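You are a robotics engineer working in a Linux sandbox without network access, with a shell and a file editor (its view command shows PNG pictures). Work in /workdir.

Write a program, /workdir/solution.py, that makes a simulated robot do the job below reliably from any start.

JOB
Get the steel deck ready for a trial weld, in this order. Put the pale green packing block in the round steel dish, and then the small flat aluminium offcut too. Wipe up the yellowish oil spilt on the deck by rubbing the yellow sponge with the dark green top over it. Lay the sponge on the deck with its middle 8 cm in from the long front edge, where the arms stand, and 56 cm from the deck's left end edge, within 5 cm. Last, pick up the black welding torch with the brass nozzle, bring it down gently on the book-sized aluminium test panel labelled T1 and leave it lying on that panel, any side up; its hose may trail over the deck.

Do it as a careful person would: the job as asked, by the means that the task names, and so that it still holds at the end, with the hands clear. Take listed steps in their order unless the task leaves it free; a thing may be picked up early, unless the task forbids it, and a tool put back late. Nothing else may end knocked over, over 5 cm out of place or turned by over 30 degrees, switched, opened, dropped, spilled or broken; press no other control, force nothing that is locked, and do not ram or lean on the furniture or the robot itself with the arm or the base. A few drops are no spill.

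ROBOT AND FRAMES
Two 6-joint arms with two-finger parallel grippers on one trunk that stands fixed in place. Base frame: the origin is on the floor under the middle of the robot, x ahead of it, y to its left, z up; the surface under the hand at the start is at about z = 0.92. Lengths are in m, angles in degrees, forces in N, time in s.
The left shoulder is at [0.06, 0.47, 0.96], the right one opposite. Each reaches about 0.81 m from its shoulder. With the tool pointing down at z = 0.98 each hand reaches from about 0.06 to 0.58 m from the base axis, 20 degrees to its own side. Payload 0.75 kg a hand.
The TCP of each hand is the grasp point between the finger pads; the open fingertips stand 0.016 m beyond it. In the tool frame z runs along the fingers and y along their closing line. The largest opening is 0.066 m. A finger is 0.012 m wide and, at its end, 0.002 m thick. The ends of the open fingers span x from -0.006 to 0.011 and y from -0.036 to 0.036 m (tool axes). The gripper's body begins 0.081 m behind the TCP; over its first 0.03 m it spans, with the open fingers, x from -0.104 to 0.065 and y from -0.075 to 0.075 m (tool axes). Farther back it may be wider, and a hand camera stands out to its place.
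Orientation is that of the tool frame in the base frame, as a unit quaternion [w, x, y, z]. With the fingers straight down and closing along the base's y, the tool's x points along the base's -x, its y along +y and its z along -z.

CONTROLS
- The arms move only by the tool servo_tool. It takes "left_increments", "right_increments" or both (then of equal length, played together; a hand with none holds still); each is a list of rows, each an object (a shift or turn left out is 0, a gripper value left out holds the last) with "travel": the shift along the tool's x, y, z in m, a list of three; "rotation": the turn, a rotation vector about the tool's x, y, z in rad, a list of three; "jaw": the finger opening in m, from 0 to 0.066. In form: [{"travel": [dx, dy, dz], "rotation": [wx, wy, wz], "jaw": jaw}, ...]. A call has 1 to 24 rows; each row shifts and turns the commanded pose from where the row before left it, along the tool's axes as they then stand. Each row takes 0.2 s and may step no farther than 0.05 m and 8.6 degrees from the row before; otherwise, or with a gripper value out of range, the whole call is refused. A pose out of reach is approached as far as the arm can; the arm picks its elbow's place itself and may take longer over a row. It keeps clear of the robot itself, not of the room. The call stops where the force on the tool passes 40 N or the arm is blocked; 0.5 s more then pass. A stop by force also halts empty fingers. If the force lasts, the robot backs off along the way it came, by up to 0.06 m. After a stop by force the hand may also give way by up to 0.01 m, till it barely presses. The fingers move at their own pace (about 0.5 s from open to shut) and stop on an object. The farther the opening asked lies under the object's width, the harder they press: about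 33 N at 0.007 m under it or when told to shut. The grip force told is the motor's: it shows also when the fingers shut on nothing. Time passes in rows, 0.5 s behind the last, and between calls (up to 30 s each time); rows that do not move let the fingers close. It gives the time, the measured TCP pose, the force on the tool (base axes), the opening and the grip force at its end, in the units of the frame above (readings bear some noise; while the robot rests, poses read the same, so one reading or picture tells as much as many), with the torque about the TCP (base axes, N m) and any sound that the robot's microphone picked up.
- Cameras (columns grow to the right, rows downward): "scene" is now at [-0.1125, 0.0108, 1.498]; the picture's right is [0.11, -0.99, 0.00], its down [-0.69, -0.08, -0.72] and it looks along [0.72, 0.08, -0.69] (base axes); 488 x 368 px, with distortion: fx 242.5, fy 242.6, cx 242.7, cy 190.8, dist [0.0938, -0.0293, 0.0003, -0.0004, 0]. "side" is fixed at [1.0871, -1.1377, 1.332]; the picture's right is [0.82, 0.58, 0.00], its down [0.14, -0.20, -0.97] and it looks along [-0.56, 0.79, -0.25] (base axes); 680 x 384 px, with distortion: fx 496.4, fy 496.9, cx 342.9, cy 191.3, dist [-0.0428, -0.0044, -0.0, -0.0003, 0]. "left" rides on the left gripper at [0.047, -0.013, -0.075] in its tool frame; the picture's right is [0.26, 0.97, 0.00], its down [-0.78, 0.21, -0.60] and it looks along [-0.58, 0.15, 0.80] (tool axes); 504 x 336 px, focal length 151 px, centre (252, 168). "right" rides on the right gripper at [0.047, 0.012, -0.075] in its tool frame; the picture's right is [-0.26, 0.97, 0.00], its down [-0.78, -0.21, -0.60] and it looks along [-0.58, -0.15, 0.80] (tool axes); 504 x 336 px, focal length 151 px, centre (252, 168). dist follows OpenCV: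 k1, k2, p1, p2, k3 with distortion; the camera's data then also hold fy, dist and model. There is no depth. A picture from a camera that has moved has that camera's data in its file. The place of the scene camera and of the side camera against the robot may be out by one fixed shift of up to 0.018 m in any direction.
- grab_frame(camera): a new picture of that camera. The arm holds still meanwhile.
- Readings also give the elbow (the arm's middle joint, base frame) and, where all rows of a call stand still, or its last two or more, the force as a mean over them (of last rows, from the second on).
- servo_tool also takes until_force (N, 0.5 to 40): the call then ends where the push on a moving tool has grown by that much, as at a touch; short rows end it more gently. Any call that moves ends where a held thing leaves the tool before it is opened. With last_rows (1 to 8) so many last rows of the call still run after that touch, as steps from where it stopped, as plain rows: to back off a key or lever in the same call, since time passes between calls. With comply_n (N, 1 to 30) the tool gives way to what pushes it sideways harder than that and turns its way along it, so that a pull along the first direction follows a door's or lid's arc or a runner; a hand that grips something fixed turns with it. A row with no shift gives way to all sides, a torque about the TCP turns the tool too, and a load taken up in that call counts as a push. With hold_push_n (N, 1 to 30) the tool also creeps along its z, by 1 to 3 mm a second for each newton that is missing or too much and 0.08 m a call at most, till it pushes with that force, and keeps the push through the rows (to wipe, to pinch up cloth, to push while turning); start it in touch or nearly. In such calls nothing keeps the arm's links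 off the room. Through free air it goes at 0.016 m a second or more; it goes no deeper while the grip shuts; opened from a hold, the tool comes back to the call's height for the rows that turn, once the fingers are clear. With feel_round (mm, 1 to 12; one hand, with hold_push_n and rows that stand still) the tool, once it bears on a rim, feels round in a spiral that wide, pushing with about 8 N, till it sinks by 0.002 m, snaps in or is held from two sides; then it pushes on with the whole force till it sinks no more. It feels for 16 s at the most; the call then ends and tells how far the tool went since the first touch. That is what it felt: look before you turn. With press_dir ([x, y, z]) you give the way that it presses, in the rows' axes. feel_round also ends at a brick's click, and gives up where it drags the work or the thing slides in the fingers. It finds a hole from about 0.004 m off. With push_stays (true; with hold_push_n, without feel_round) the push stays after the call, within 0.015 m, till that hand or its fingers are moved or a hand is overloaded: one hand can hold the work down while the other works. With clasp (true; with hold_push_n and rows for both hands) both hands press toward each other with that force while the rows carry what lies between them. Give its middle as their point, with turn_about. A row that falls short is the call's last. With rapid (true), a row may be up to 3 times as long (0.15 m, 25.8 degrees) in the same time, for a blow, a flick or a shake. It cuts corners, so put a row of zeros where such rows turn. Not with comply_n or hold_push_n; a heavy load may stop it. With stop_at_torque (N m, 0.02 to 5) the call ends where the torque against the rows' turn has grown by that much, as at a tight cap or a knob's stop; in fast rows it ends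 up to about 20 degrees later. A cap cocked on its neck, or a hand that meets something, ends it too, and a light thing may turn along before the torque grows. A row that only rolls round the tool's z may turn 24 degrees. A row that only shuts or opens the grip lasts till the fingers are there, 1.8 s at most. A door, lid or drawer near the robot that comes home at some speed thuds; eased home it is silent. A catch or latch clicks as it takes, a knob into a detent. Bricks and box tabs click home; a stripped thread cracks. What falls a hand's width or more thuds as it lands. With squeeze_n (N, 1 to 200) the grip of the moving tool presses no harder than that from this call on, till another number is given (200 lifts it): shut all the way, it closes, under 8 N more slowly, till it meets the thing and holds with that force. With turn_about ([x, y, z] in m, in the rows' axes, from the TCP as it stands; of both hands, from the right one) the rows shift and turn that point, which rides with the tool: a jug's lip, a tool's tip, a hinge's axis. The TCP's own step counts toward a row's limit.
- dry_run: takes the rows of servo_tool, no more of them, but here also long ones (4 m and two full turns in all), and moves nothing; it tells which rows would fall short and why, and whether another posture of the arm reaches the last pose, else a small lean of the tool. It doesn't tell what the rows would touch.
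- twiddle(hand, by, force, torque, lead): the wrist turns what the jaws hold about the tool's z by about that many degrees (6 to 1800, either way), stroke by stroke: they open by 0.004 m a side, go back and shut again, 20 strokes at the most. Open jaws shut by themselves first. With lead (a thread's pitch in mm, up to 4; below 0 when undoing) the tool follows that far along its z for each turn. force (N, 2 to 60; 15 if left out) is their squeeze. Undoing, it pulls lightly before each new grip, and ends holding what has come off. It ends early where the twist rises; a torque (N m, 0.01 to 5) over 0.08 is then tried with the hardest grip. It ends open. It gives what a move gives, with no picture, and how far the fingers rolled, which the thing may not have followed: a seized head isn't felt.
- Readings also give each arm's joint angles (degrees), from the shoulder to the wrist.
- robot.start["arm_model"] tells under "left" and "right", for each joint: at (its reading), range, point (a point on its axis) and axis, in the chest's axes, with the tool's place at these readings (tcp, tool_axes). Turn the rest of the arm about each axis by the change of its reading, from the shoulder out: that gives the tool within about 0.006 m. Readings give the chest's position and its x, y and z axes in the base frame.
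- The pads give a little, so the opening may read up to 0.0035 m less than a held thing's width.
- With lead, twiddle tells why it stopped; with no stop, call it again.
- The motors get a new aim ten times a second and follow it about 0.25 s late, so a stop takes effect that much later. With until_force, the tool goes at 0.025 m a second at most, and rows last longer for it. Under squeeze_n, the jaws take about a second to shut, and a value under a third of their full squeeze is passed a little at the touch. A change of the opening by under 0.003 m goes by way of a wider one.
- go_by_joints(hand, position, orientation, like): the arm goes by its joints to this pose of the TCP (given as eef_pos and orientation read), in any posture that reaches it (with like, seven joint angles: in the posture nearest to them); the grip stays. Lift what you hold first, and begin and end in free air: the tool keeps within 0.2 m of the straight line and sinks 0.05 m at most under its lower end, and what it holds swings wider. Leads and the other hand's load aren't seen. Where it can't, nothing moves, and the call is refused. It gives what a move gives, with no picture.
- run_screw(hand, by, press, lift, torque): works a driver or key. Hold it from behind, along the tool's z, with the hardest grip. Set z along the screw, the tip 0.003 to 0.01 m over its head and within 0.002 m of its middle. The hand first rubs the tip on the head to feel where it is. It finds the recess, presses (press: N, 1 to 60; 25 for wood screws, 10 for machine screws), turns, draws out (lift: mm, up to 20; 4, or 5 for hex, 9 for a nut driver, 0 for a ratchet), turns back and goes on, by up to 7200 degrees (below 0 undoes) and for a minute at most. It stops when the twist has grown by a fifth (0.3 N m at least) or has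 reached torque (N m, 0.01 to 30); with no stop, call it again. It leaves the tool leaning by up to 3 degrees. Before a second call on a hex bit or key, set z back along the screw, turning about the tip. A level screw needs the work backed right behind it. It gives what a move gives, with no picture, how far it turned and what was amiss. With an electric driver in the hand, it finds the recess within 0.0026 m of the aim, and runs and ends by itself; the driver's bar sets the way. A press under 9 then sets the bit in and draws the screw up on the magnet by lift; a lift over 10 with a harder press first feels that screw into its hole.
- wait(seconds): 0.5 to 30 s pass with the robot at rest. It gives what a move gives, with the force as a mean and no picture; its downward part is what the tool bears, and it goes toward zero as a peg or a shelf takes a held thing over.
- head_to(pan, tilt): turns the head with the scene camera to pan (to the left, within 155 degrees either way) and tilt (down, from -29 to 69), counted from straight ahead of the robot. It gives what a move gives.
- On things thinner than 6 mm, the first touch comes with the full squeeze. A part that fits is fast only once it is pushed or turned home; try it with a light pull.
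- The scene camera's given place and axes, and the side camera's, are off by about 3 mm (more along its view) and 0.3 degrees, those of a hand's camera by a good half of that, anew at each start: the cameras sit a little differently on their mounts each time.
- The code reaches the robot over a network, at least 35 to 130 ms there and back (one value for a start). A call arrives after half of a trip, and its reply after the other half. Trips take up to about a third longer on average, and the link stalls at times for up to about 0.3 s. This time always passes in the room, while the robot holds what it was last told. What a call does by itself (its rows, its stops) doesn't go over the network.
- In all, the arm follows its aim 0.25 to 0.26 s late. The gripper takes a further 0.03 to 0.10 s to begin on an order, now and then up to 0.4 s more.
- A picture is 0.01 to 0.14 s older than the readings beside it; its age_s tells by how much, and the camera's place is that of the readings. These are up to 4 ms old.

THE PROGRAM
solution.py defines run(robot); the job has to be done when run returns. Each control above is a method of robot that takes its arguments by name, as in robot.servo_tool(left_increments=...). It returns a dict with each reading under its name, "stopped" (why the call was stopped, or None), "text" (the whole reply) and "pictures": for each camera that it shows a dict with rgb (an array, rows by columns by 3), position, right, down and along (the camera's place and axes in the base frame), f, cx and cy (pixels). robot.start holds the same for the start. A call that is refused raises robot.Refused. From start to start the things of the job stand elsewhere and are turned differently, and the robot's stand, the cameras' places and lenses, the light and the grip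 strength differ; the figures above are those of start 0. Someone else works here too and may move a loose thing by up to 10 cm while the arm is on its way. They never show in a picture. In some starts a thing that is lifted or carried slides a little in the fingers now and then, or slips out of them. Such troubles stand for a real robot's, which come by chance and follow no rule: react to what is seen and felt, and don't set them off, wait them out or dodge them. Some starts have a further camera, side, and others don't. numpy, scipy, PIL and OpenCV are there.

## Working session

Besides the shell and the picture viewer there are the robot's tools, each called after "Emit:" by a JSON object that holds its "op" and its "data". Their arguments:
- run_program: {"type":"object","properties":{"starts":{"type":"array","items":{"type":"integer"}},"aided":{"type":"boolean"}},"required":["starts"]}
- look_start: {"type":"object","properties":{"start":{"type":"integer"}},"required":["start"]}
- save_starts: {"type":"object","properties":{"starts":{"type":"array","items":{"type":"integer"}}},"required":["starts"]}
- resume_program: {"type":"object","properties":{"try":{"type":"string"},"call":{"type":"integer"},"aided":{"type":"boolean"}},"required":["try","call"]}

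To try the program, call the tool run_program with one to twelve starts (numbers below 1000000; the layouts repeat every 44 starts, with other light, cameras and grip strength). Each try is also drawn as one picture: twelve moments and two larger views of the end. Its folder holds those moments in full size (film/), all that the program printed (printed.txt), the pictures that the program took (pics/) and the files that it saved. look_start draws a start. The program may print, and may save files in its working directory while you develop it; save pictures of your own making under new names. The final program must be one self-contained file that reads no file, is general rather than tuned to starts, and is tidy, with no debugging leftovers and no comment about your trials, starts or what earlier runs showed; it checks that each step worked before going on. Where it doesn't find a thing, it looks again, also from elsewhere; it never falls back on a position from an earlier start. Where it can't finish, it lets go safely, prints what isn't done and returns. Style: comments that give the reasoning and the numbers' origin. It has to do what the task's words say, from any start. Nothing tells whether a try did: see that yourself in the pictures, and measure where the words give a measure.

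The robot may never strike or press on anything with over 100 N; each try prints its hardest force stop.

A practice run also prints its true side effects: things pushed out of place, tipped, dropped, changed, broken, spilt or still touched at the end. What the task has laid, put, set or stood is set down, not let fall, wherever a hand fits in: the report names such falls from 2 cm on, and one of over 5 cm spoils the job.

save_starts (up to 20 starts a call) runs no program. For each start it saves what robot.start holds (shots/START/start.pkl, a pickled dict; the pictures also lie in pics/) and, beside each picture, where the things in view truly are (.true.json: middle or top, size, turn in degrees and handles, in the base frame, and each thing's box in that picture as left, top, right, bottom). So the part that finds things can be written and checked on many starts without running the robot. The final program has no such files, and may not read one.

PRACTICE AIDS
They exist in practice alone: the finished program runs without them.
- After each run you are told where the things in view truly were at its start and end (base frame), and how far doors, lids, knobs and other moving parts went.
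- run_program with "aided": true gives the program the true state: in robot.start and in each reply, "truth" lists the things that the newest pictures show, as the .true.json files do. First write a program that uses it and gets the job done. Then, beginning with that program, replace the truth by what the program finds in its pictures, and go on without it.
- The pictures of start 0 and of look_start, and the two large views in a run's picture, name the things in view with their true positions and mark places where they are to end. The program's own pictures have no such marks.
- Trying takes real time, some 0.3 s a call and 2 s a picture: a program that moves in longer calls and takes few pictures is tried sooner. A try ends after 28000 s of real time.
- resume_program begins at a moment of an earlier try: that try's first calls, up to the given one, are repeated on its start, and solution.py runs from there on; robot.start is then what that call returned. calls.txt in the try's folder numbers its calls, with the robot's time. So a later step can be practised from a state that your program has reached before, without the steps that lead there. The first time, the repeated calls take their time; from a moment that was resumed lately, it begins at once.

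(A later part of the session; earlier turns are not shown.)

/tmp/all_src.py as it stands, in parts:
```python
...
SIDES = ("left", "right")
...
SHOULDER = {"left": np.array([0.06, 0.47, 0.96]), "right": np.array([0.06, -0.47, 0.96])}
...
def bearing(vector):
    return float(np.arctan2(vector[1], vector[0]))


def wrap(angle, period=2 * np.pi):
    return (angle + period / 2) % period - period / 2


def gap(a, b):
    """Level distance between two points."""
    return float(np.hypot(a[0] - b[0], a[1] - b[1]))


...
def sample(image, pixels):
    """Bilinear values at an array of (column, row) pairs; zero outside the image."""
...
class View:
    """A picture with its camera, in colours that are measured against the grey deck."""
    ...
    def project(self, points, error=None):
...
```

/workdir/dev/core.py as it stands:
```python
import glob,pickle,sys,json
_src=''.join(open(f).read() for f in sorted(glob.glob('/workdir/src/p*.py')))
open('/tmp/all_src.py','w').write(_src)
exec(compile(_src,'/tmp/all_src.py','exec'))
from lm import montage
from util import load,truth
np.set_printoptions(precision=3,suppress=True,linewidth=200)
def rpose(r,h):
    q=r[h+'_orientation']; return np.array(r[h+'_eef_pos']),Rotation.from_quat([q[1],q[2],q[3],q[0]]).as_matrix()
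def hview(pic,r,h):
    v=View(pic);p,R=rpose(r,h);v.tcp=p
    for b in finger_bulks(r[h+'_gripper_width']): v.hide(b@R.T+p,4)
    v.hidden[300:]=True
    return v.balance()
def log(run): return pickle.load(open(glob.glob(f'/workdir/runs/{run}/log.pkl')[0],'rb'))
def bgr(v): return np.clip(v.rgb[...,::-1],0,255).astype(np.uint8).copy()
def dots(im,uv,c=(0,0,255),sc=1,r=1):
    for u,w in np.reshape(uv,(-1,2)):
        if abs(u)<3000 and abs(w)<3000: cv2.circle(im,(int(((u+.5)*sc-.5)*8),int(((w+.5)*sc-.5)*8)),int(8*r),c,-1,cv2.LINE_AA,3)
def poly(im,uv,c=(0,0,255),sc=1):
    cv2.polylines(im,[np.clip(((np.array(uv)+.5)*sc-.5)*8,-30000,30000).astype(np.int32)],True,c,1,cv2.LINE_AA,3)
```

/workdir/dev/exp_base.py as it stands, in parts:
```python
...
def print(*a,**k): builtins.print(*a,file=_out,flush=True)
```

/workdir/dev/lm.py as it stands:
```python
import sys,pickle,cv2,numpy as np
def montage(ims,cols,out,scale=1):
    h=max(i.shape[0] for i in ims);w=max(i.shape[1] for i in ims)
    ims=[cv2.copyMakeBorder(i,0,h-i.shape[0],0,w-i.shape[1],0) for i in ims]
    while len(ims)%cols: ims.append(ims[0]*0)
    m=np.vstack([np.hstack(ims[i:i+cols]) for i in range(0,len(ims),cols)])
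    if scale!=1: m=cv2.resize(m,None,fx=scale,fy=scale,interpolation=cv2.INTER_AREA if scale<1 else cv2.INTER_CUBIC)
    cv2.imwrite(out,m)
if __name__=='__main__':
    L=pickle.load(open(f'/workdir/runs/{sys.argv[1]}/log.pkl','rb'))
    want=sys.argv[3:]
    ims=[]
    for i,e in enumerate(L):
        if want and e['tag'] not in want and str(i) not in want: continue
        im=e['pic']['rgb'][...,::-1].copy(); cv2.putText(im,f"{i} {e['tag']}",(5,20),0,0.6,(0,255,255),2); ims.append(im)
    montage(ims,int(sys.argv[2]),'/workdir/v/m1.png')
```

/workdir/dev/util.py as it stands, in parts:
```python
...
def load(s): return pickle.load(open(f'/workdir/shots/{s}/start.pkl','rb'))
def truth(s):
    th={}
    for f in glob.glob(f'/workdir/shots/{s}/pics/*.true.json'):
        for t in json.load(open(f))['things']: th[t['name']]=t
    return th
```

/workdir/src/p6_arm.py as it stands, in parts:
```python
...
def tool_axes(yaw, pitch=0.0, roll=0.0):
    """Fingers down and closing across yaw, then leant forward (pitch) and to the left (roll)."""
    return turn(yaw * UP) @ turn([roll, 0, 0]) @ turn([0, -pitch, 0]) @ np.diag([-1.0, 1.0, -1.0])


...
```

View /workdir/runs/008_start19/film.png

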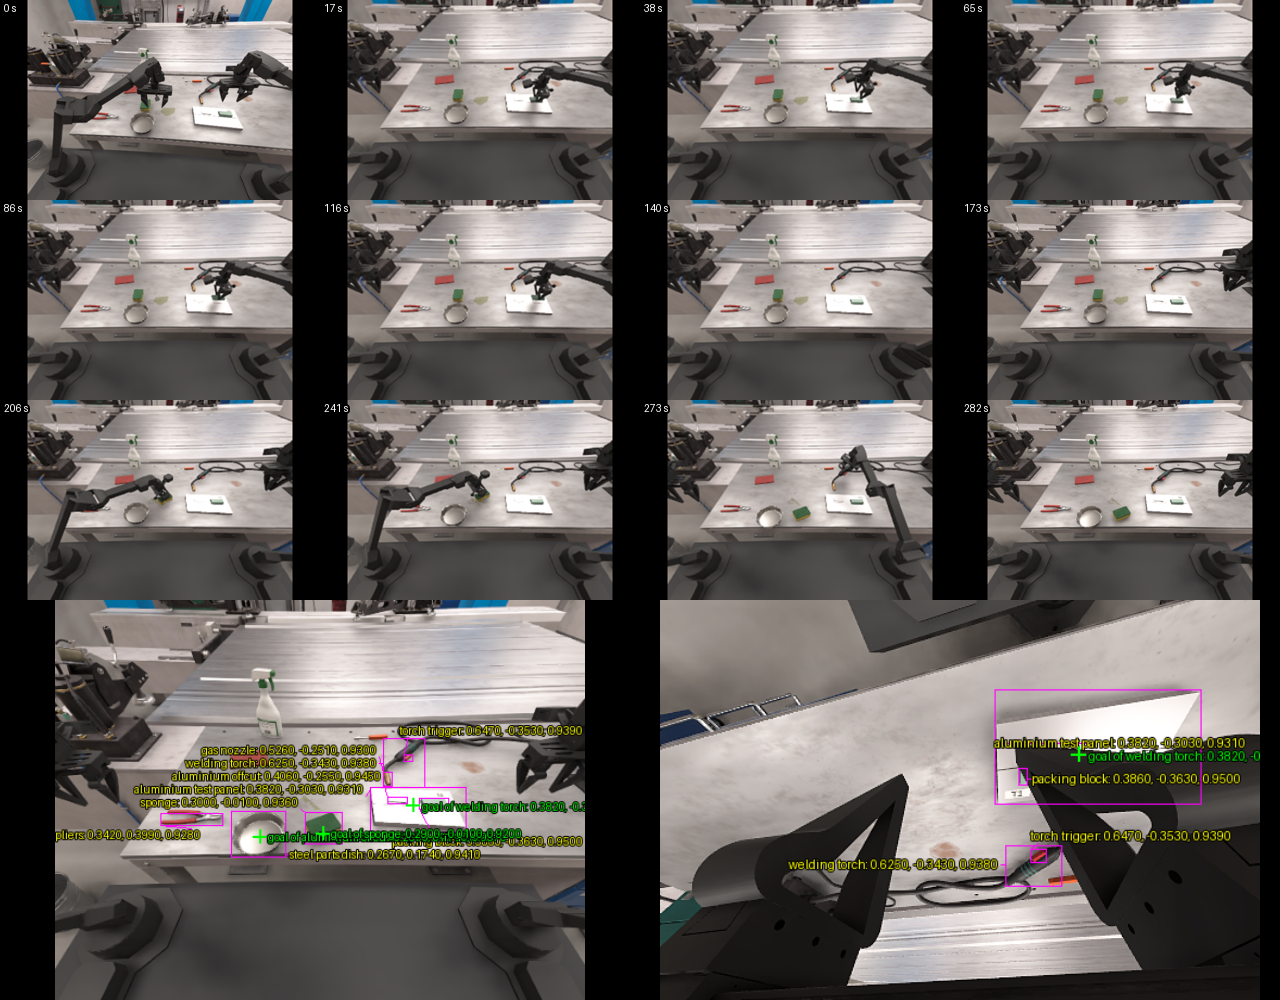

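```bash
cd /workdir/dev; cut -c1-330 ../runs/008_start19/out.txt | grep -v PIC | tail -n +136 | sed 's/corners.*top_z/top_z/'; python3 lm.py 008_start19 3 wipe0 wiped t0 tl tov laid
```

```text
{'name': 'sponge', 'centre': [0.462, 0.154, 0.966], 'top_z': 0.985}
  #144 198.7 l n=7  [0.4363, -0.0137, 1.0059] F[-18.3, 23.6, -8.6] w=0.036 g=6.9 
  #145 199.5 l n=1  [0.4364, -0.0178, 0.9777] F[8.6, -8.8, 6.5] w=0.036 g=7.0 
  #146 200.3 l n=1  [0.4359, -0.0177, 0.9749] F[8.8, -11.1, 6.1] w=0.036 g=6.9 
  #147 201.4 l n=13 {'until_force': 4} [0.4355, -0.0167, 0.9734] F[-13.6, 18.5, -7.7] w=0.036 g=7.4 
{'name': 'sponge', 'centre': [0.439, -0.021, 0.957], 'top_z': 0.975}
  #149 206.5 l n=21 {'hold_push_n': 4, 'press_dir': [0.4026316023354428, 0.028234938694509937, 0.9149265440666322]} [0.4288, -0.0285, 0.9453] F[6.3, -14.9, 11.6] w=0.0364 g=8.4 
{'name': 'sponge', 'centre': [0.43, -0.034, 0.936], 'top_z': 0.953}
  #151 207.5 l n=2  [0.4319, -0.0211, 0.9808] F[-16.7, 20.6, -7.5] w=0.0362 g=8.1 
  #152 208.9 l n=4  [0.3697, 0.0817, 0.9983] F[12.5, -16.4, 2.7] w=0.036 g=7.0 
  #153 211.7 l n=11  [0.2786, 0.4807, 1.1272] F[0.3, -0.3, -9.7] w=0.0362 g=7.0 
  #155 215.2 l n=14  [0.4417, -0.0077, 0.9915] F[-18.2, 21.6, -7.2] w=0.0362 g=7.3 
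  #156 216.0 l n=1  [0.4436, -0.0108, 0.9683] F[4.0, -4.9, 5.9] w=0.0362 g=7.5 
  #157 218.2 l n=13 {'until_force': 4} [0.4437, -0.0128, 0.9486] F[-4.6, 4.3, -2.8] w=0.0364 g=7.9 
{'name': 'sponge', 'centre': [0.447, -0.017, 0.936], 'top_z': 0.952}
  #159 223.1 l n=21 {'hold_push_n': 4, 'press_dir': [0.4026316023354428, 0.028234938694509937, 0.9149265440666322]} [0.4377, -0.0235, 0.9421] F[0.6, -10.3, 8.1] w=0.0364 g=8.5 
{'name': 'sponge', 'centre': [0.44, -0.03, 0.936], 'top_z': 0.954}
  #161 224.2 l n=2  [0.4409, -0.0121, 0.9698] F[-9.8, 11.9, -6.8] w=0.0362 g=8.0 
  #162 225.5 l n=4  [0.3706, 0.084, 0.997] F[12.4, -16.2, 2.9] w=0.0362 g=7.3 
  #163 228.3 l n=11  [0.2719, 0.4876, 1.1156] F[-0.6, -1.2, -9.1] w=0.0362 g=7.5 
  #165 231.8 l n=14  [0.4401, -0.0044, 0.9913] F[-17.1, 20.7, -8.3] w=0.0362 g=7.5 
  #166 232.6 l n=1  [0.4432, -0.0085, 0.9692] F[2.9, -4.4, 6.5] w=0.0362 g=7.3 
  #167 235.1 l n=13 {'until_force': 4} [0.4446, -0.011, 0.9478] F[0.1, -0.3, -0.6] w=0.0364 g=8.7 
{'name': 'sponge', 'centre': [0.448, -0.017, 0.936], 'top_z': 0.953}
  #169 240.0 l n=21 {'hold_push_n': 4, 'press_dir': [0.4026316023354428, 0.028234938694509937, 0.9149265440666322]} [0.4402, -0.021, 0.9431] F[-0.4, -5.0, 8.1] w=0.0364 g=7.8 
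{'name': 'sponge', 'centre': [0.443, -0.028, 0.936], 'top_z': 0.954}
  #171 241.1 l n=2  [0.4423, -0.0094, 0.9631] F[-8.7, 9.1, -8.1] w=0.0362 g=7.8 
  #172 242.5 l n=4  [0.3661, 0.0846, 0.99] F[12.1, -15.8, 2.5] w=0.0362 g=7.4 
  #173 245.3 l n=11  [0.2635, 0.4868, 1.0938] F[-1.1, 0.3, -9.5] w=0.0362 g=7.4 
  #175 248.8 l n=14  [0.4373, -0.0048, 0.9876] F[-14.9, 18.5, -6.3] w=0.0362 g=7.3 
  #176 250.2 l n=4  [0.2965, -0.0002, 0.9661] F[10.3, -18.3, 0.8] w=0.0362 g=7.7 
  #177 250.9 l n=1  [0.2961, -0.0015, 0.9545] F[3.7, -6.6, 6.0] w=0.0362 g=8.3 
  #178 252.6 l n=13 {'until_force': 4} [0.2969, -0.0027, 0.948] F[-2.0, 2.9, -2.3] w=0.0364 g=8.3 
  #179 253.6 l n=1  [0.2964, -0.003, 0.9482] F[0.5, -1.2, -1.8] w=0.066 g=0.0 
  #180 254.6 l n=2  [0.2825, 0.0244, 0.992] F[8.8, -15.3, 1.5] w=0.066 g=0.0 
  #181 257.8 l n=12  [0.2505, 0.485, 1.1141] F[-9.0, -3.6, -12.1] w=0.066 g=0.3 
torch [ 0.707 -0.366  0.941] [20. 20.]
  #183 260.7 r n=11  [0.6652, -0.3696, 1.0334] F[-27.9, -6.3, -10.3] w=0.0658 g=0.0 
  #184 261.7 r n=2  [0.6805, -0.3667, 0.9735] F[4.6, 1.7, 6.7] w=0.0658 g=0.1 
  #185 262.5 r n=1  [0.6797, -0.3674, 0.9846] F[-29.1, -4.3, -6.8] w=0.0658 g=0.3 
  #186 263.2 r n=1  [0.6796, -0.3675, 0.9931] F[-30.2, -6.4, -8.3] w=0.0658 g=0.0 
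  #187 264.2 r n=1  [0.68, -0.3674, 0.9944] F[-30.9, -6.6, -9.0] w=0.0658 g=0.0 
  #189 266.8 r n=9  [0.7004, -0.3663, 0.9484] F[3.0, 0.7, 2.6] w=0.0658 g=0.1 
  #190 267.6 r n=1  [0.7039, -0.3657, 0.9491] F[-32.9, -7.0, -5.8] w=0.0658 g=0.1 
  #191 268.3 r n=1  [0.7057, -0.3657, 0.9486] F[-31.5, -5.3, 0.4] w=0.066 g=0.1 
  #192 269.1 r n=1  [0.7076, -0.3656, 0.9486] F[15.5, 5.7, 20.4] w=0.066 g=0.2 
  #194 270.4 r n=1  [0.7084, -0.3668, 0.945] F[-4.7, -0.2, 8.9] w=0.0363 g=33.3 
{'name': 'welding torch', 'centre': [0.642, -0.342, 0.938], 'size': [0.203, 0.038, 0.276], 'yaw': -89.0, 'tilt': 92, 'foot_top_z': [0.909, 0.966], 'handles': [[0.709, -0.365, 0.941]]} {'name': 'torch trigger', 'centre': [0.664, -0.352, 0.939], 'moves': 'slides', 'axis': [0.74, 0.68, 0.0], 'now': -0.0, 'shut_open': [0.0, 0.005]}
  #196 272.7 r n=8  [0.6999, -0.3688, 0.9942] F[-18.5, -4.7, -8.1] w=0.036 g=33.0 
{'name': 'welding torch', 'centre': [0.633, -0.343, 0.973], 'size': [0.203, 0.038, 0.276], 'yaw': -92.0, 'tilt': 101, 'foot_top_z': [0.914, 1.032], 'handles': [[0.698, -0.367, 0.989]]} {'name': 'gas nozzle', 'centre': [0.538, -0.252, 0.942], 'size': [0.022, 0.022, 0.056], 'yaw': -92.0, 'tilt': 101, 'foot_top_z': [0.924, 0.959]}
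turn -57.2958 [ 0.384  -0.3801  1.02  ] True
  #199 274.0 r n=16  [0.6914, -0.3669, 0.9426] F[-30.0, -5.4, -6.6] w=0.0358 g=33.0 
{'name': 'welding torch', 'centre': [0.625, -0.342, 0.94], 'size': [0.203, 0.038, 0.276], 'yaw': -91.0, 'tilt': 89, 'foot_top_z': [0.912, 0.968], 'handles': [[0.691, -0.366, 0.941]]} {'name': 'gas nozzle', 'centre': [0.526, -0.25, 0.934], 'size': [0.022, 0.022, 0.056], 'yaw': -91.0, 'tilt': 90, 'foot_top_z': [0.922, 0.946]}
  #202 275.4 r n=3  [0.6921, -0.3672, 0.9425] F[13.9, 3.7, 24.9] w=0.0358 g=33.4 
  #203 276.6 r n=13 {'until_force': 5} [0.6915, -0.367, 0.9436] F[-35.7, -7.8, -10.8] w=0.0358 g=32.9 
{'name': 'welding torch', 'centre': [0.626, -0.342, 0.938], 'size': [0.203, 0.038, 0.276], 'yaw': -90.0, 'tilt': 91, 'foot_top_z': [0.91, 0.967], 'handles': [[0.692, -0.366, 0.942]]} {'name': 'gas nozzle', 'centre': [0.526, -0.25, 0.93], 'size': [0.022, 0.022, 0.056], 'yaw': -91.0, 'tilt': 92, 'foot_top_z': [0.918, 0.943]}
  #205 277.6 r n=1  [0.6939, -0.363, 0.9471] F[0.5, 2.1, 0.9] w=0.0653 g=0.1 
  #207 279.1 r n=4  [0.6665, -0.365, 0.9908] F[32.2, 5.4, 4.1] w=0.0658 g=0.0 
  #209 282.2 r n=11  [0.2653, -0.472, 1.133] F[10.3, 1.3, 7.7] w=0.0658 g=0.1 
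{'name': 'welding torch', 'centre': [0.625, -0.343, 0.938], 'size': [0.203, 0.038, 0.276], 'yaw': -90.0, 'tilt': 92, 'foot_top_z': [0.909, 0.966], 'handles': [[0.692, -0.367, 0.941]]} {'name': 'gas nozzle', 'centre': [0.526, -0.251, 0.93], 'size': [0.022, 0.022, 0.056], 'yaw': -90.0, 'tilt': 93, 'foot_top_z': [0.918, 0.943]}
```

View /workdir/v/m1.png

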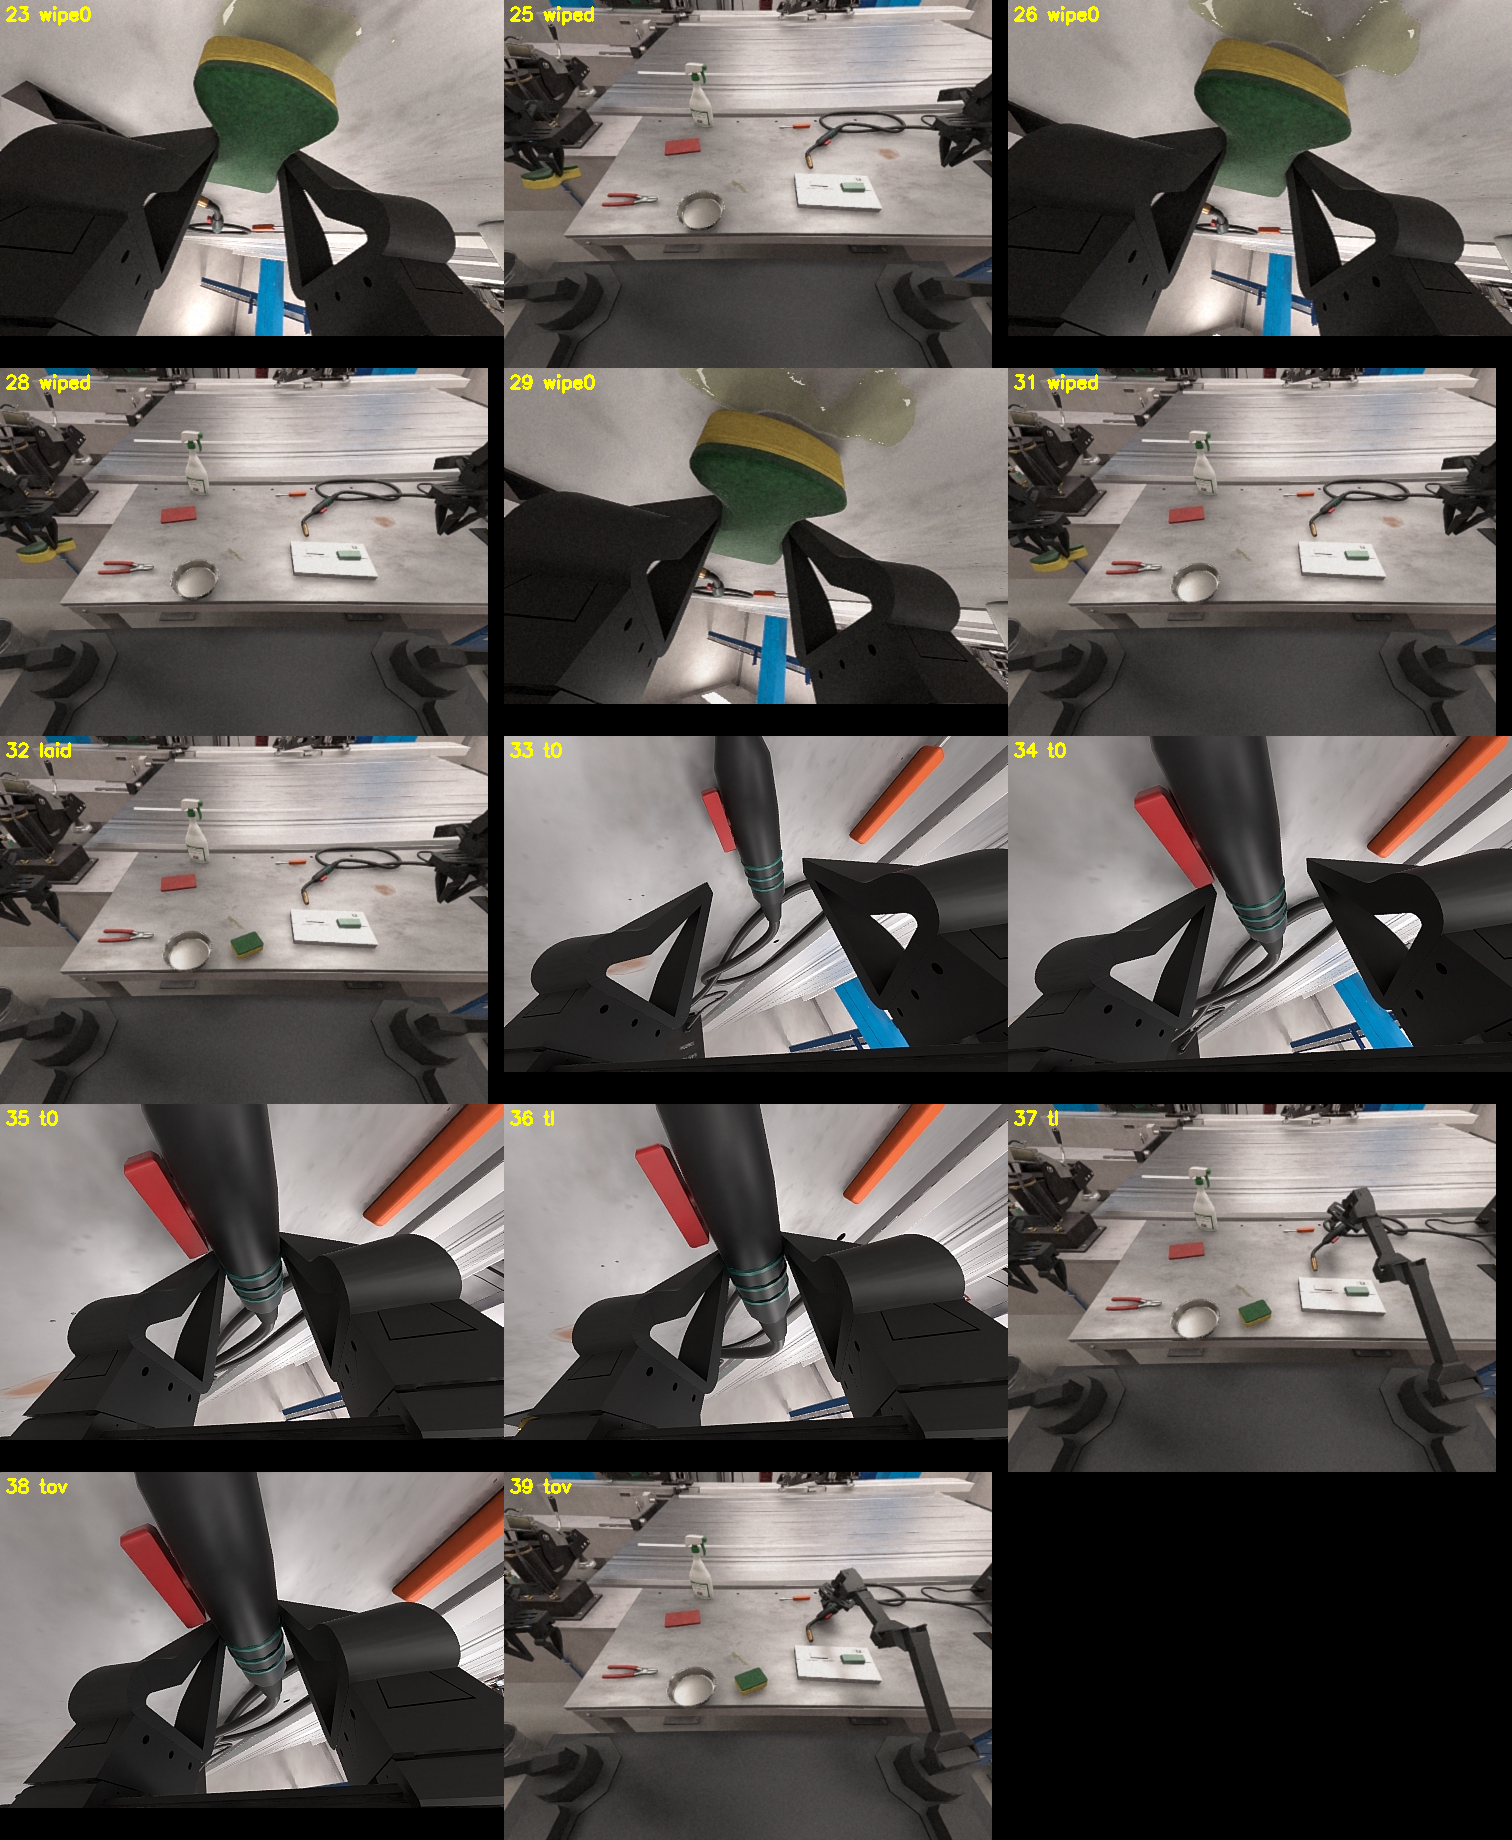

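```bash
cd /workdir/dev; python3 - <<'E'
from core import *
L=log('008_start19')
for i,e in enumerate(L):
    s={t['name']:t for t in e['seen'] or []}
    h='left' if e['cam']!='right' else 'right'
    p,R=rpose(e['r'],h)
    print(i,e['n'],e['tag'],s.get('steel parts dish',{}).get('centre'),p,'z',R[:,2],e['r'][h+'_joint angles'],e['r'][h+'_elbow'])
E
ls ../runs/008_start19/film; sed -n '198,201p' ../runs/008_start19/calls.txt | cut -c1-400; grep -n "" ../runs/008_start19/printed.txt | head; python3 -c "
import pickle
L=pickle.load(open('/workdir/runs/008_start19/log.pkl','rb'));print(L[38]['r']['stopped'],L[38]['r']['text'])"
```

```text
0 4 home [0.294, 0.141, 0.941] [0.273 0.473 1.149] z [-0.008 -0.014 -1.   ] [-1.6, -24.7, 0.0, 96.9, 0.9, 108.3, -1.4] [-0.0111, 0.468, 1.2569]
1 8 hover [0.294, 0.141, 0.941] [ 0.404 -0.365  0.995] z [ 0.007  0.007 -1.   ] [16.8, 1.0, 0.0, 101.4, 0.3, 77.0, -70.3] [0.1218, -0.451, 1.2591]
2 20 held [0.294, 0.141, 0.941] [ 0.404 -0.36   0.982] z [-0.027 -0.    -1.   ] [17.5, 3.1, 0.0, 101.3, 0.4, 77.1, -67.5] [0.1319, -0.4469, 1.2561]
3 24 held [0.294, 0.141, 0.941] [ 0.407 -0.359  1.023] z [-0.047 -0.005 -0.999] [17.4, 3.1, 0.0, 93.4, 0.5, 86.1, -67.7] [0.1319, -0.4469, 1.2561]
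4 30 hover [0.294, 0.141, 0.941] [ 0.403 -0.367  0.992] z [-0.047 -0.006 -0.999] [16.5, 3.0, 0.0, 99.6, 0.4, 80.2, -70.6] [0.132, -0.449, 1.2569]
5 42 held [0.294, 0.141, 0.941] [ 0.402 -0.361  0.978] z [-0.044 -0.005 -0.999] [17.5, 3.6, 0.0, 101.5, 0.4, 77.4, -67.5] [0.1351, -0.4461, 1.2561]
6 46 held [0.294, 0.141, 0.941] [ 0.404 -0.36   1.016] z [-0.069 -0.017 -0.998] [17.5, 3.4, 0.0, 94.3, 0.2, 86.3, -67.4] [0.1339, -0.4469, 1.2561]
7 52 hover [0.294, 0.141, 0.941] [ 0.396 -0.366  0.992] z [-0.061 -0.014 -0.998] [17.0, 2.3, 0.0, 100.4, 0.3, 81.0, -69.9] [0.1279, -0.449, 1.257]
8 63 held [0.294, 0.141, 0.941] [ 0.399 -0.359  0.989] z [-0.058 -0.01  -0.998] [17.8, 3.2, 0.0, 99.9, 0.4, 80.3, -66.9] [0.133, -0.447, 1.2559]
9 67 held [0.294, 0.141, 0.941] [ 0.4   -0.359  1.027] z [-0.066 -0.014 -0.998] [17.8, 2.5, 0.0, 93.4, 0.4, 88.1, -66.9] [0.1288, -0.4481, 1.257]
10 70 hover [0.294, 0.141, 0.941] [ 0.399 -0.366  0.997] z [-0.05  -0.009 -0.999] [16.9, 2.2, 0.0, 99.6, 0.3, 81.2, -70.2] [0.1282, -0.449, 1.258]
11 82 held [0.294, 0.141, 0.941] [ 0.4   -0.36   0.989] z [-0.057 -0.012 -0.998] [17.8, 3.3, 0.0, 99.9, 0.3, 80.2, -67.2] [0.133, -0.447, 1.256]
12 86 held [0.294, 0.141, 0.941] [ 0.404 -0.358  1.027] z [-0.064 -0.013 -0.998] [17.8, 3.2, 0.0, 92.5, 0.3, 88.1, -67.2] [0.133, -0.447, 1.256]
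13 111 sp [0.294, 0.141, 0.941] [0.272 0.473 1.15 ] z [-0.012 -0.016 -1.   ] [-1.7, -24.7, 0.0, 96.9, 0.9, 108.6, -1.4] [-0.011, 0.4679, 1.2569]
14 114 splook [0.294, 0.141, 0.941] [0.432 0.15  1.02 ] z [ 0.403  0.002 -0.915] [47.8, 14.9, 0.0, 81.2, -18.8, 68.6, 52.8] [0.1499, 0.3701, 1.2349]
15 119 splook [0.294, 0.141, 0.941] [0.433 0.15  1.   ] z [ 0.371 -0.012 -0.928] [46.6, 16.0, 0.0, 82.8, -16.5, 66.3, 51.1] [0.1559, 0.3681, 1.2319]
16 123 splook [0.294, 0.141, 0.941] [0.442 0.151 0.983] z [ 0.373 -0.017 -0.928] [45.7, 17.4, 0.0, 84.2, -16.6, 63.1, 51.3] [0.162, 0.3651, 1.2281]
17 128 splook [0.294, 0.141, 0.941] [0.444 0.151 0.978] z [ 0.381 -0.013 -0.925] [45.7, 17.8, 0.0, 84.7, -17.3, 62.0, 51.9] [0.164, 0.3643, 1.227]
18 133 splook [0.294, 0.141, 0.941] [0.447 0.151 0.969] z [ 0.373 -0.004 -0.928] [45.4, 19.0, 0.0, 84.4, -17.3, 61.8, 51.6] [0.1679, 0.36, 1.2242]
19 137 spat [0.294, 0.141, 0.941] [0.456 0.151 0.948] z [ 0.377 -0.014 -0.926] [44.6, 21.1, 0.0, 85.4, -17.4, 58.1, 51.7] [0.1769, 0.3551, 1.218]
20 139 spat [0.294, 0.141, 0.941] [0.457 0.151 0.947] z [ 0.379 -0.014 -0.925] [44.5, 21.1, 0.0, 85.6, -17.5, 57.7, 51.7] [0.1769, 0.3551, 1.218]
21 141 spat [0.294, 0.141, 0.941] [0.457 0.152 0.947] z [ 0.379 -0.011 -0.925] [44.5, 21.1, 0.0, 85.6, -17.6, 57.8, 52.0] [0.1769, 0.3551, 1.218]
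22 143 spat [0.294, 0.141, 0.941] [0.457 0.154 0.981] z [ 0.362  0.012 -0.932] [44.5, 20.1, 0.0, 80.2, -16.6, 65.6, 49.4] [0.174, 0.3581, 1.221]
23 148 wipe0 [0.294, 0.141, 0.941] [ 0.435 -0.017  0.973] z [ 0.219 -0.337 -0.916] [51.7, 38.9, 0.0, 51.0, 2.3, 66.6, -0.8] [0.2061, 0.286, 1.1559]
24 150 wipe1 [0.294, 0.141, 0.941] [ 0.429 -0.029  0.945] z [ 0.225 -0.368 -0.902] [52.7, 39.2, 0.0, 56.5, 2.9, 59.0, -0.8] [0.203, 0.2831, 1.1551]
25 154 wiped [0.286, 0.15, 0.941] [0.279 0.481 1.127] z [-0.052 -0.03  -0.998] [-4.1, -23.1, 0.0, 100.1, 1.5, 106.1, -4.1] [-0.003, 0.4659, 1.2591]
26 158 wipe0 [0.286, 0.15, 0.941] [ 0.444 -0.013  0.949] z [ 0.24  -0.362 -0.901] [50.7, 38.1, 0.0, 57.8, 3.0, 58.5, -2.3] [0.2069, 0.2909, 1.1592]
27 160 wipe1 [0.286, 0.15, 0.941] [ 0.438 -0.024  0.942] z [ 0.247 -0.394 -0.885] [51.7, 38.1, 0.0, 59.7, 3.5, 54.8, -2.2] [0.204, 0.288, 1.1591]
28 164 wiped [0.282, 0.154, 0.941] [0.272 0.488 1.116] z [-0.032 -0.058 -0.998] [-7.6, -25.2, 0.0, 104.0, 3.1, 103.5, -7.0] [-0.013, 0.4603, 1.257]
29 168 wipe0 [0.282, 0.154, 0.941] [ 0.445 -0.011  0.948] z [ 0.26  -0.382 -0.887] [50.6, 36.6, 0.0, 61.1, 2.9, 54.9, -2.1] [0.204, 0.295, 1.1649]
30 170 wipe1 [0.282, 0.154, 0.941] [ 0.44  -0.021  0.943] z [ 0.271 -0.414 -0.869] [51.4, 36.6, 0.0, 62.6, 3.4, 51.3, -2.1] [0.202, 0.2931, 1.165]
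31 174 wiped [0.267, 0.174, 0.941] [0.264 0.487 1.094] z [-0.006 -0.084 -0.996] [-9.3, -28.3, 0.0, 110.6, 4.7, 98.9, -8.2] [-0.0291, 0.4559, 1.2522]
32 182 laid [0.267, 0.174, 0.941] [0.251 0.485 1.114] z [ 0.016 -0.098 -0.995] [-10.5, -30.8, 0.0, 108.3, 5.8, 102.5, -8.7] [-0.0409, 0.4512, 1.248]
33 188 t0 [0.267, 0.174, 0.941] [ 0.68  -0.367  0.994] z [ 0.405 -0.019 -0.914] [11.2, 44.3, 0.0, 37.4, -5.8, 75.0, 59.9] [0.307, -0.421, 1.1328]
34 193 t0 [0.267, 0.174, 0.941] [ 0.708 -0.366  0.949] z [ 0.45  -0.009 -0.893] [10.8, 50.1, 0.0, 36.0, -5.9, 67.8, 60.0] [0.3239, -0.42, 1.1072]
35 195 t0 [0.267, 0.174, 0.941] [ 0.708 -0.367  0.945] z [ 0.453 -0.013 -0.892] [10.7, 50.1, 0.0, 36.8, -6.0, 66.9, 60.0] [0.3239, -0.42, 1.1072]
36 197 tl [0.267, 0.174, 0.941] [ 0.7   -0.369  0.994] z [ 0.421 -0.022 -0.907] [10.7, 55.1, 0.0, 16.9, -5.7, 83.6, 58.6] [0.3349, -0.4179, 1.083]
37 198 tl [0.267, 0.174, 0.941] [0.251 0.486 1.115] z [ 0.017 -0.098 -0.995] [-10.7, -30.6, 0.0, 108.0, 5.8, 102.7, -8.6] [-0.0401, 0.451, 1.248]
38 200 tov [0.267, 0.174, 0.941] [ 0.691 -0.367  0.943] z [ 0.344 -0.052 -0.938] [11.4, 53.7, 0.0, 28.6, -6.9, 78.7, 62.3] [0.3319, -0.415, 1.09]
39 201 tov [0.267, 0.174, 0.941] [0.251 0.486 1.115] z [ 0.017 -0.098 -0.995] [-10.7, -30.6, 0.0, 108.0, 5.8, 102.7, -8.6] [-0.0401, 0.451, 1.248]
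40 204 tset [0.267, 0.174, 0.941] [ 0.692 -0.367  0.944] z [ 0.375 -0.043 -0.926] [11.3, 50.3, 0.0, 35.3, -6.9, 73.3, 62.8] [0.324, -0.4171, 1.106]
41 206 tset [0.267, 0.174, 0.941] [ 0.694 -0.363  0.947] z [ 0.391 -0.039 -0.92 ] [11.7, 50.2, 0.0, 35.0, -7.0, 72.8, 62.8] [0.3228, -0.416, 1.1061]
42 208 tset [0.267, 0.174, 0.941] [ 0.666 -0.365  0.991] z [ 0.362 -0.052 -0.931] [12.2, 43.2, 0.0, 39.3, -7.4, 77.3, 63.1] [0.303, -0.4181, 1.1381]
43 210 end [0.267, 0.174, 0.941] [0.251 0.486 1.115] z [ 0.015 -0.098 -0.995] [-10.7, -30.6, 0.0, 108.0, 5.8, 102.8, -8.6] [-0.04, 0.451, 1.249]
00_0s.png
01_17s.png
02_38s.png
03_65s.png
04_86s.png
05_116s.png
06_140s.png
07_173s.png
08_206s.png
09_241s.png
10_273s.png
11_282s.png
198 272.9 s grab_frame
199 274.0 s servo_tool
200 274.1 s grab_frame
201 274.1 s grab_frame
stopped in row 3 (right hand): the force on the tool passed its limit at 40 N (the readings are from after the stop); the commanded pose is now the measured one clock: 274.0
left_eef_pos: [0.251, 0.4857, 1.1153]
left_orientation: [0.008, -0.007, 0.999, -0.049]
left_contact_force: [-0.6, -0.7, -1.0]
left_torque: [0.0, -0.1, 0.08]
left_gripper_width: 0.066
left_grasp_force: 0.0
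left_joint angles: [-10.7, -30.6, 0.0, 108.0, 5.8, 102.7, -8.6]
left_elbow: [-0.0401, 0.451, 1.248]
right_eef_pos: [0.6914, -0.3669, 0.9426]
right_orientation: [0.169, 0.422, 0.889, 0.051]
right_contact_force: [-30.0, -5.4, -6.6]
right_torque: [0.04, -0.37, -0.01]
right_gripper_width: 0.0358
right_grasp_force: 33.0
right_joint angles: [11.4, 53.7, 0.0, 28.6, -6.9, 78.7, 62.3]
right_elbow: [0.3319, -0.415, 1.09]
right joints allow a turn about the tool's z of: [110.0, -230.0]
chest position: [-0.0001, 0.0001, 0.9599]
chest axes: [[1.0, 0.0, 0.0], [0.0, 1.0, -0.0001], [0.0, 0.0001, 1.0]]
head pan, tilt: [0.0, 48.0]
stops so far: 2, the hardest at 40 N
stopped in row 3 (right hand): the force on the tool passed its limit at 40 N (the readings are from after the stop); the commanded pose is now the measured one
```

```bash
cd /workdir/dev; python3 - <<'E'
from core import *
L=log('008_start19')
for i in (23,24,26,27,40): print(i,L[i]['r']['stopped'],'||',L[i]['r']['text'].split('head pan')[1]); print([k for k in L[i]['r']][-8:])
L=log('006_start4')
for i,e in enumerate(L):
    p,R=rpose(e['r'],'right'); print(e['tag'],p,R[:,2],e['r']['stopped'])
m=load(0)['arm_model']['right'];print(m)
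E
```

```text
23 stopped in row 3 (left hand): the force on the tool changed by as much as was asked; the commanded pose now lies on the row's line, as far along as the tool got || , tilt: [0.0, 48.0]
stopped in row 3 (left hand): the force on the tool changed by as much as was asked; the commanded pose now lies on the row's line, as far along as the tool got
['right_joint angles', 'right_elbow', "left joints allow a turn about the tool's z of", 'chest position', 'chest axes', 'head pan, tilt', 'stopped in row 3 (left hand)', 'truth']
24 None || , tilt: [0.0, 48.0]
['right_grasp_force', 'right_joint angles', 'right_elbow', "left joints allow a turn about the tool's z of", 'chest position', 'chest axes', 'head pan, tilt', 'truth']
26 stopped in row 8 (left hand): the force on the tool changed by as much as was asked; the commanded pose now lies on the row's line, as far along as the tool got || , tilt: [0.0, 48.0]
stopped in row 8 (left hand): the force on the tool changed by as much as was asked; the commanded pose now lies on the row's line, as far along as the tool got
['right_joint angles', 'right_elbow', "left joints allow a turn about the tool's z of", 'chest position', 'chest axes', 'head pan, tilt', 'stopped in row 8 (left hand)', 'truth']
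27 None || , tilt: [0.0, 48.0]
['right_grasp_force', 'right_joint angles', 'right_elbow', "left joints allow a turn about the tool's z of", 'chest position', 'chest axes', 'head pan, tilt', 'truth']
40 stopped in row 3 (right hand): the force on the tool changed by as much as was asked; the commanded pose now lies on the row's line, as far along as the tool got || , tilt: [0.0, 48.0]
stops so far: 2, the hardest at 40 N
stopped in row 3 (right hand): the force on the tool changed by as much as was asked; the commanded pose now lies on the row's line, as far along as the tool got
['right_elbow', "right joints allow a turn about the tool's z of", 'chest position', 'chest axes', 'head pan, tilt', 'stops so far', 'stopped in row 3 (right hand)', 'truth']
home [ 0.273 -0.469  1.148] [-0.006  0.004 -1.   ] None
hover [ 0.354 -0.274  0.994] [ 0.006  0.005 -1.   ] None
touch [ 0.353 -0.274  0.959] [ 0.001 -0.002 -1.   ] None
shut [ 0.352 -0.274  0.961] [-0.003 -0.005 -1.   ] None
lift [ 0.353 -0.274  1.001] [-0.025 -0.02  -0.999] None
over [ 0.29  -0.13   0.975] [ 0.006  0.001 -1.   ] None
set [ 0.289 -0.13   0.938] [ 0.006 -0.006 -1.   ] None
left [ 0.289 -0.13   0.985] [-0.012 -0.032 -0.999] None
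hover [ 0.33  -0.38   0.995] [ 0.009  0.005 -1.   ] None
touch [ 0.328 -0.382  0.959] [ 0.002  0.004 -1.   ] None
shut [ 0.328 -0.381  0.96 ] [-0.004  0.002 -1.   ] None
lift [ 0.328 -0.382  1.003] [-0.02  -0.003 -1.   ] None
over [ 0.29  -0.21   0.976] [ 0.007  0.004 -1.   ] None
set [ 0.289 -0.211  0.937] [ 0.    -0.004 -1.   ] None
left [ 0.288 -0.211  0.987] [-0.013 -0.026 -1.   ] None
end [ 0.27  -0.471  1.146] [-0.016  0.004 -1.   ] None
{'at': [59.65, 8.25, 0.0, 68.88, -0.03, 103.53, 59.51], 'range': [[-175.0, 175.0], [-104.0, 70.0], [0.0, 0.0], [2.0, 178.0], [-175.0, 175.0], [-105.0, 126.0], [-175.0, 175.0]], 'point': [[0.06, -0.47, -0.0481], [0.06, -0.47, 0.0], [0.06, -0.47, 0.0], [0.1115, -0.382, 0.2883], [0.2101, -0.2137, 0.3329], [0.2593, -0.1296, 0.3552], [0.2588, -0.1307, 0.2504]], 'axis': [[0.0, 0.0, 1.0], [-0.8629, 0.5053, 0.0], [0.0, 0.0, 0.0], [-0.8629, 0.5053, 0.0], [0.4926, 0.8413, 0.2228], [-0.8629, 0.5054, -0.0006], [-0.0053, -0.0103, -0.9999]], 'slides': [False, False, False, False, False, False, False], 'tcp': [0.2583, -0.1317, 0.1554], 'tool_axes': [[-1.0, -0.0015, 0.0045], [-0.0016, 0.9999, -0.0103], [-0.0045, -0.0103, -0.9999]]}
```

```bash
cd /workdir/dev; python3 - <<'E'
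from core import *
def wd(h,g,R): return np.linalg.norm(g-.2*R[:,2]-SHOULDER[h])
for s in range(44):
    T=truth(s); D=np.array(T['steel deck']['top']); c=np.array(T['sponge']['corners']);d=c[1]-c[0];e=c[2]-c[1]
    if np.linalg.norm(d[:2])<np.linalg.norm(e[:2]): d=e
    yaw=bearing(d); P=np.array(T['sponge']['centre']); P[2]=.947; oil=D+[-.135,.18,.027]
    out=f"{s:2d} sp {P[:2]} {np.degrees(wrap(yaw,np.pi)):4.0f}"
    for h in SIDES:
        b=bearing(P-SHOULDER[h]); y=b+wrap(yaw-b,np.pi)
        r0=min((wd(h,P,tool_axes(y,np.radians(p),0)),p) for p in range(0,46,5))
        r1=min((wd(h,P,tool_axes(y,np.radians(p),np.radians(r))),p,r) for p in range(0,46,5) for r in range(-20,21,5))
        out+=f" | {h[0]} d={gap(P,SHOULDER[h]):.3f} rel={np.degrees(y-b):4.0f} {r0[0]:.3f} {r1[0]:.3f} oil {gap(oil,SHOULDER[h]):.3f}"
    print(out)
E
```

```text
 0 sp [0.558 0.105]  -82 | l d=0.617 rel= -46 0.544 0.504 oil 0.578 | r d=0.761 rel=  49 0.688 0.647 oil 0.625
 1 sp [0.522 0.339]  -67 | l d=0.480 rel= -51 0.426 0.382 oil 0.578 | r d=0.932 rel=  53 0.863 0.821 oil 0.625
 2 sp [ 0.59  -0.011]  -68 | l d=0.716 rel= -25 0.605 0.580 oil 0.727 | r d=0.701 rel=  71 0.682 0.633 oil 0.551
 3 sp [ 0.636 -0.002]   55 | l d=0.745 rel= -86 0.758 0.697 oil 0.727 | r d=0.742 rel=  16 0.621 0.605 oil 0.551
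 4 sp [0.475 0.109]   14 | l d=0.550 rel=  55 0.499 0.454 oil 0.699 | r d=0.712 rel= -41 0.626 0.589 oil 0.513
 5 sp [0.516 0.221]  -61 | l d=0.520 rel= -32 0.426 0.394 oil 0.617 | r d=0.828 rel=  63 0.784 0.738 oil 0.586
 6 sp [0.469 0.275]   34 | l d=0.453 rel=  59 0.420 0.372 oil 0.578 | r d=0.850 rel= -28 0.739 0.713 oil 0.625
 7 sp [0.543 0.116]  -12 | l d=0.599 rel=  25 0.491 0.466 oil 0.578 | r d=0.759 rel= -62 0.716 0.669 oil 0.625
 8 sp [0.532 0.336]  -63 | l d=0.491 rel= -47 0.427 0.385 oil 0.506 | r d=0.934 rel=  57 0.876 0.831 oil 0.708
 9 sp [0.478 0.341]   10 | l d=0.437 rel=  27 0.343 0.314 oil 0.506 | r d=0.912 rel= -53 0.845 0.802 oil 0.708
10 sp [0.517 0.07 ]   59 | l d=0.607 rel= -80 0.613 0.559 oil 0.657 | r d=0.707 rel=   9 0.582 0.574 oil 0.548
11 sp [0.487 0.296]   21 | l d=0.461 rel=  43 0.392 0.351 oil 0.578 | r d=0.877 rel= -40 0.785 0.749 oil 0.625
12 sp [0.548 0.209]   89 | l d=0.553 rel= -63 0.522 0.474 oil 0.649 | r d=0.836 rel=  34 0.735 0.704 oil 0.619
13 sp [0.594 0.185]  -25 | l d=0.605 rel=   3 0.482 0.479 oil 0.577 | r d=0.845 rel= -76 0.833 0.782 oil 0.695
14 sp [0.436 0.051]  -90 | l d=0.563 rel= -42 0.485 0.446 oil 0.657 | r d=0.643 rel=  36 0.549 0.516 oil 0.548
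15 sp [0.474 0.278]   85 | l d=0.456 rel= -70 0.448 0.400 oil 0.578 | r d=0.855 rel=  24 0.739 0.716 oil 0.625
16 sp [0.636 0.214]   89 | l d=0.630 rel= -67 0.604 0.556 oil 0.577 | r d=0.894 rel=  39 0.799 0.765 oil 0.695
17 sp [0.526 0.141]   84 | l d=0.570 rel= -60 0.531 0.484 oil 0.699 | r d=0.768 rel=  32 0.665 0.635 oil 0.513
18 sp [0.48 0.05]  -90 | l d=0.594 rel= -45 0.520 0.480 oil 0.699 | r d=0.668 rel=  39 0.580 0.544 oil 0.513
19 sp [0.461 0.152]    0 | l d=0.512 rel=  38 0.430 0.393 oil 0.617 | r d=0.740 rel= -57 0.686 0.641 oil 0.586
20 sp [0.504 0.077]   13 | l d=0.593 rel=  54 0.539 0.494 oil 0.657 | r d=0.705 rel= -38 0.613 0.578 oil 0.548
21 sp [0.514 0.257]   63 | l d=0.501 rel=  88 0.531 0.467 oil 0.578 | r d=0.857 rel=   5 0.728 0.723 oil 0.625
22 sp [0.488 0.17 ]   59 | l d=0.523 rel= -86 0.547 0.485 oil 0.657 | r d=0.770 rel=   3 0.642 0.639 oil 0.548
23 sp [0.511 0.116]   43 | l d=0.573 rel=  81 0.584 0.529 oil 0.657 | r d=0.739 rel=  -9 0.614 0.605 oil 0.548
24 sp [0.484 0.232]   40 | l d=0.486 rel=  69 0.474 0.425 oil 0.657 | r d=0.820 rel= -19 0.700 0.681 oil 0.548
25 sp [0.521 0.113]   -3 | l d=0.583 rel=  35 0.492 0.458 oil 0.657 | r d=0.743 rel= -54 0.683 0.639 oil 0.548
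26 sp [0.433 0.166]   89 | l d=0.481 rel= -51 0.428 0.383 oil 0.578 | r d=0.737 rel=  30 0.632 0.603 oil 0.625
27 sp [ 0.545 -0.017]  -23 | l d=0.687 rel=  22 0.574 0.551 oil 0.699 | r d=0.664 rel= -66 0.633 0.585 oil 0.513
28 sp [0.503 0.23 ]  -59 | l d=0.504 rel= -31 0.410 0.378 oil 0.578 | r d=0.828 rel=  63 0.786 0.739 oil 0.625
29 sp [0.561 0.074]  -35 | l d=0.639 rel=   3 0.514 0.511 oil 0.657 | r d=0.740 rel= -83 0.747 0.690 oil 0.548
30 sp [0.505 0.099]   70 | l d=0.579 rel= -70 0.563 0.514 oil 0.699 | r d=0.722 rel=  18 0.603 0.585 oil 0.513
31 sp [0.555 0.096]   12 | l d=0.620 rel=  49 0.554 0.512 oil 0.617 | r d=0.752 rel= -37 0.656 0.623 oil 0.586
32 sp [0.48 0.1 ]  -90 | l d=0.560 rel= -49 0.495 0.452 oil 0.657 | r d=0.708 rel=  36 0.614 0.580 oil 0.548
33 sp [0.483 0.161]  -41 | l d=0.524 rel=  -5 0.404 0.399 oil 0.578 | r d=0.760 rel=  82 0.765 0.709 oil 0.625
34 sp [0.501 0.309]  -32 | l d=0.469 rel= -12 0.356 0.343 oil 0.578 | r d=0.895 rel=  88 0.910 0.845 oil 0.625
35 sp [0.606 0.187]   -5 | l d=0.615 rel=  22 0.504 0.481 oil 0.578 | r d=0.854 rel= -55 0.793 0.749 oil 0.625
36 sp [0.473 0.133]   87 | l d=0.533 rel= -53 0.480 0.435 oil 0.699 | r d=0.731 rel=  32 0.629 0.598 oil 0.513
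37 sp [0.549 0.214]  -32 | l d=0.552 rel=  -4 0.431 0.426 oil 0.577 | r d=0.841 rel= -86 0.853 0.791 oil 0.695
38 sp [0.579 0.183]   23 | l d=0.593 rel=  52 0.534 0.490 oil 0.578 | r d=0.834 rel= -28 0.724 0.698 oil 0.625
39 sp [0.533 0.07 ]  -71 | l d=0.619 rel= -31 0.520 0.489 oil 0.687 | r d=0.718 rel=  60 0.671 0.625 oil 0.584
40 sp [0.534 0.1  ]   -3 | l d=0.601 rel=  35 0.509 0.475 oil 0.657 | r d=0.741 rel= -53 0.678 0.634 oil 0.548
41 sp [0.476 0.299]  -35 | l d=0.450 rel= -12 0.338 0.325 oil 0.578 | r d=0.874 rel=  84 0.880 0.822 oil 0.625
42 sp [0.609 0.179]   53 | l d=0.621 rel=  81 0.629 0.574 oil 0.578 | r d=0.850 rel=   3 0.720 0.717 oil 0.625
43 sp [0.448 0.173]  -87 | l d=0.489 rel= -49 0.430 0.387 oil 0.657 | r d=0.751 rel=  34 0.652 0.620 oil 0.548
```

```bash
cd /workdir/dev; python3 - <<'E'
from core import *
ims=[]
for s in (0,5):
  d=load(s)
  for cam in ('scene','side'):
    if cam not in d['pictures']: continue
    v=View(d['pictures'][cam])
    for h in ('right',):
        p,R=rpose(d,h)
        # rectify on the tool's x=0 plane (1 px = .25 mm)
        for plane in (0,1):
            a,z=np.meshgrid(np.arange(-.12,.12,.0005),np.arange(-.2,.04,.0005))
            loc=np.stack([0*a,a,z] if plane==0 else [a,0*a,z],-1)
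            im=sample(v.rgb,v.project(loc@R.T+p)); im=(255*(im/255)**.5).astype(np.uint8)[...,::-1].copy()
            for k in range(0,480,40): cv2.line(im,(k,0),(k,479),(0,200,200) if k!=240 else (0,0,255),1); cv2.line(im,(0,k),(479,k),(0,200,200) if k!=400 else (0,0,255),1)
            if (cam=='scene')==(plane==0): ims.append(im)
montage(ims,4,'/workdir/v/m1.png')
E
```

```text
(no output)
```

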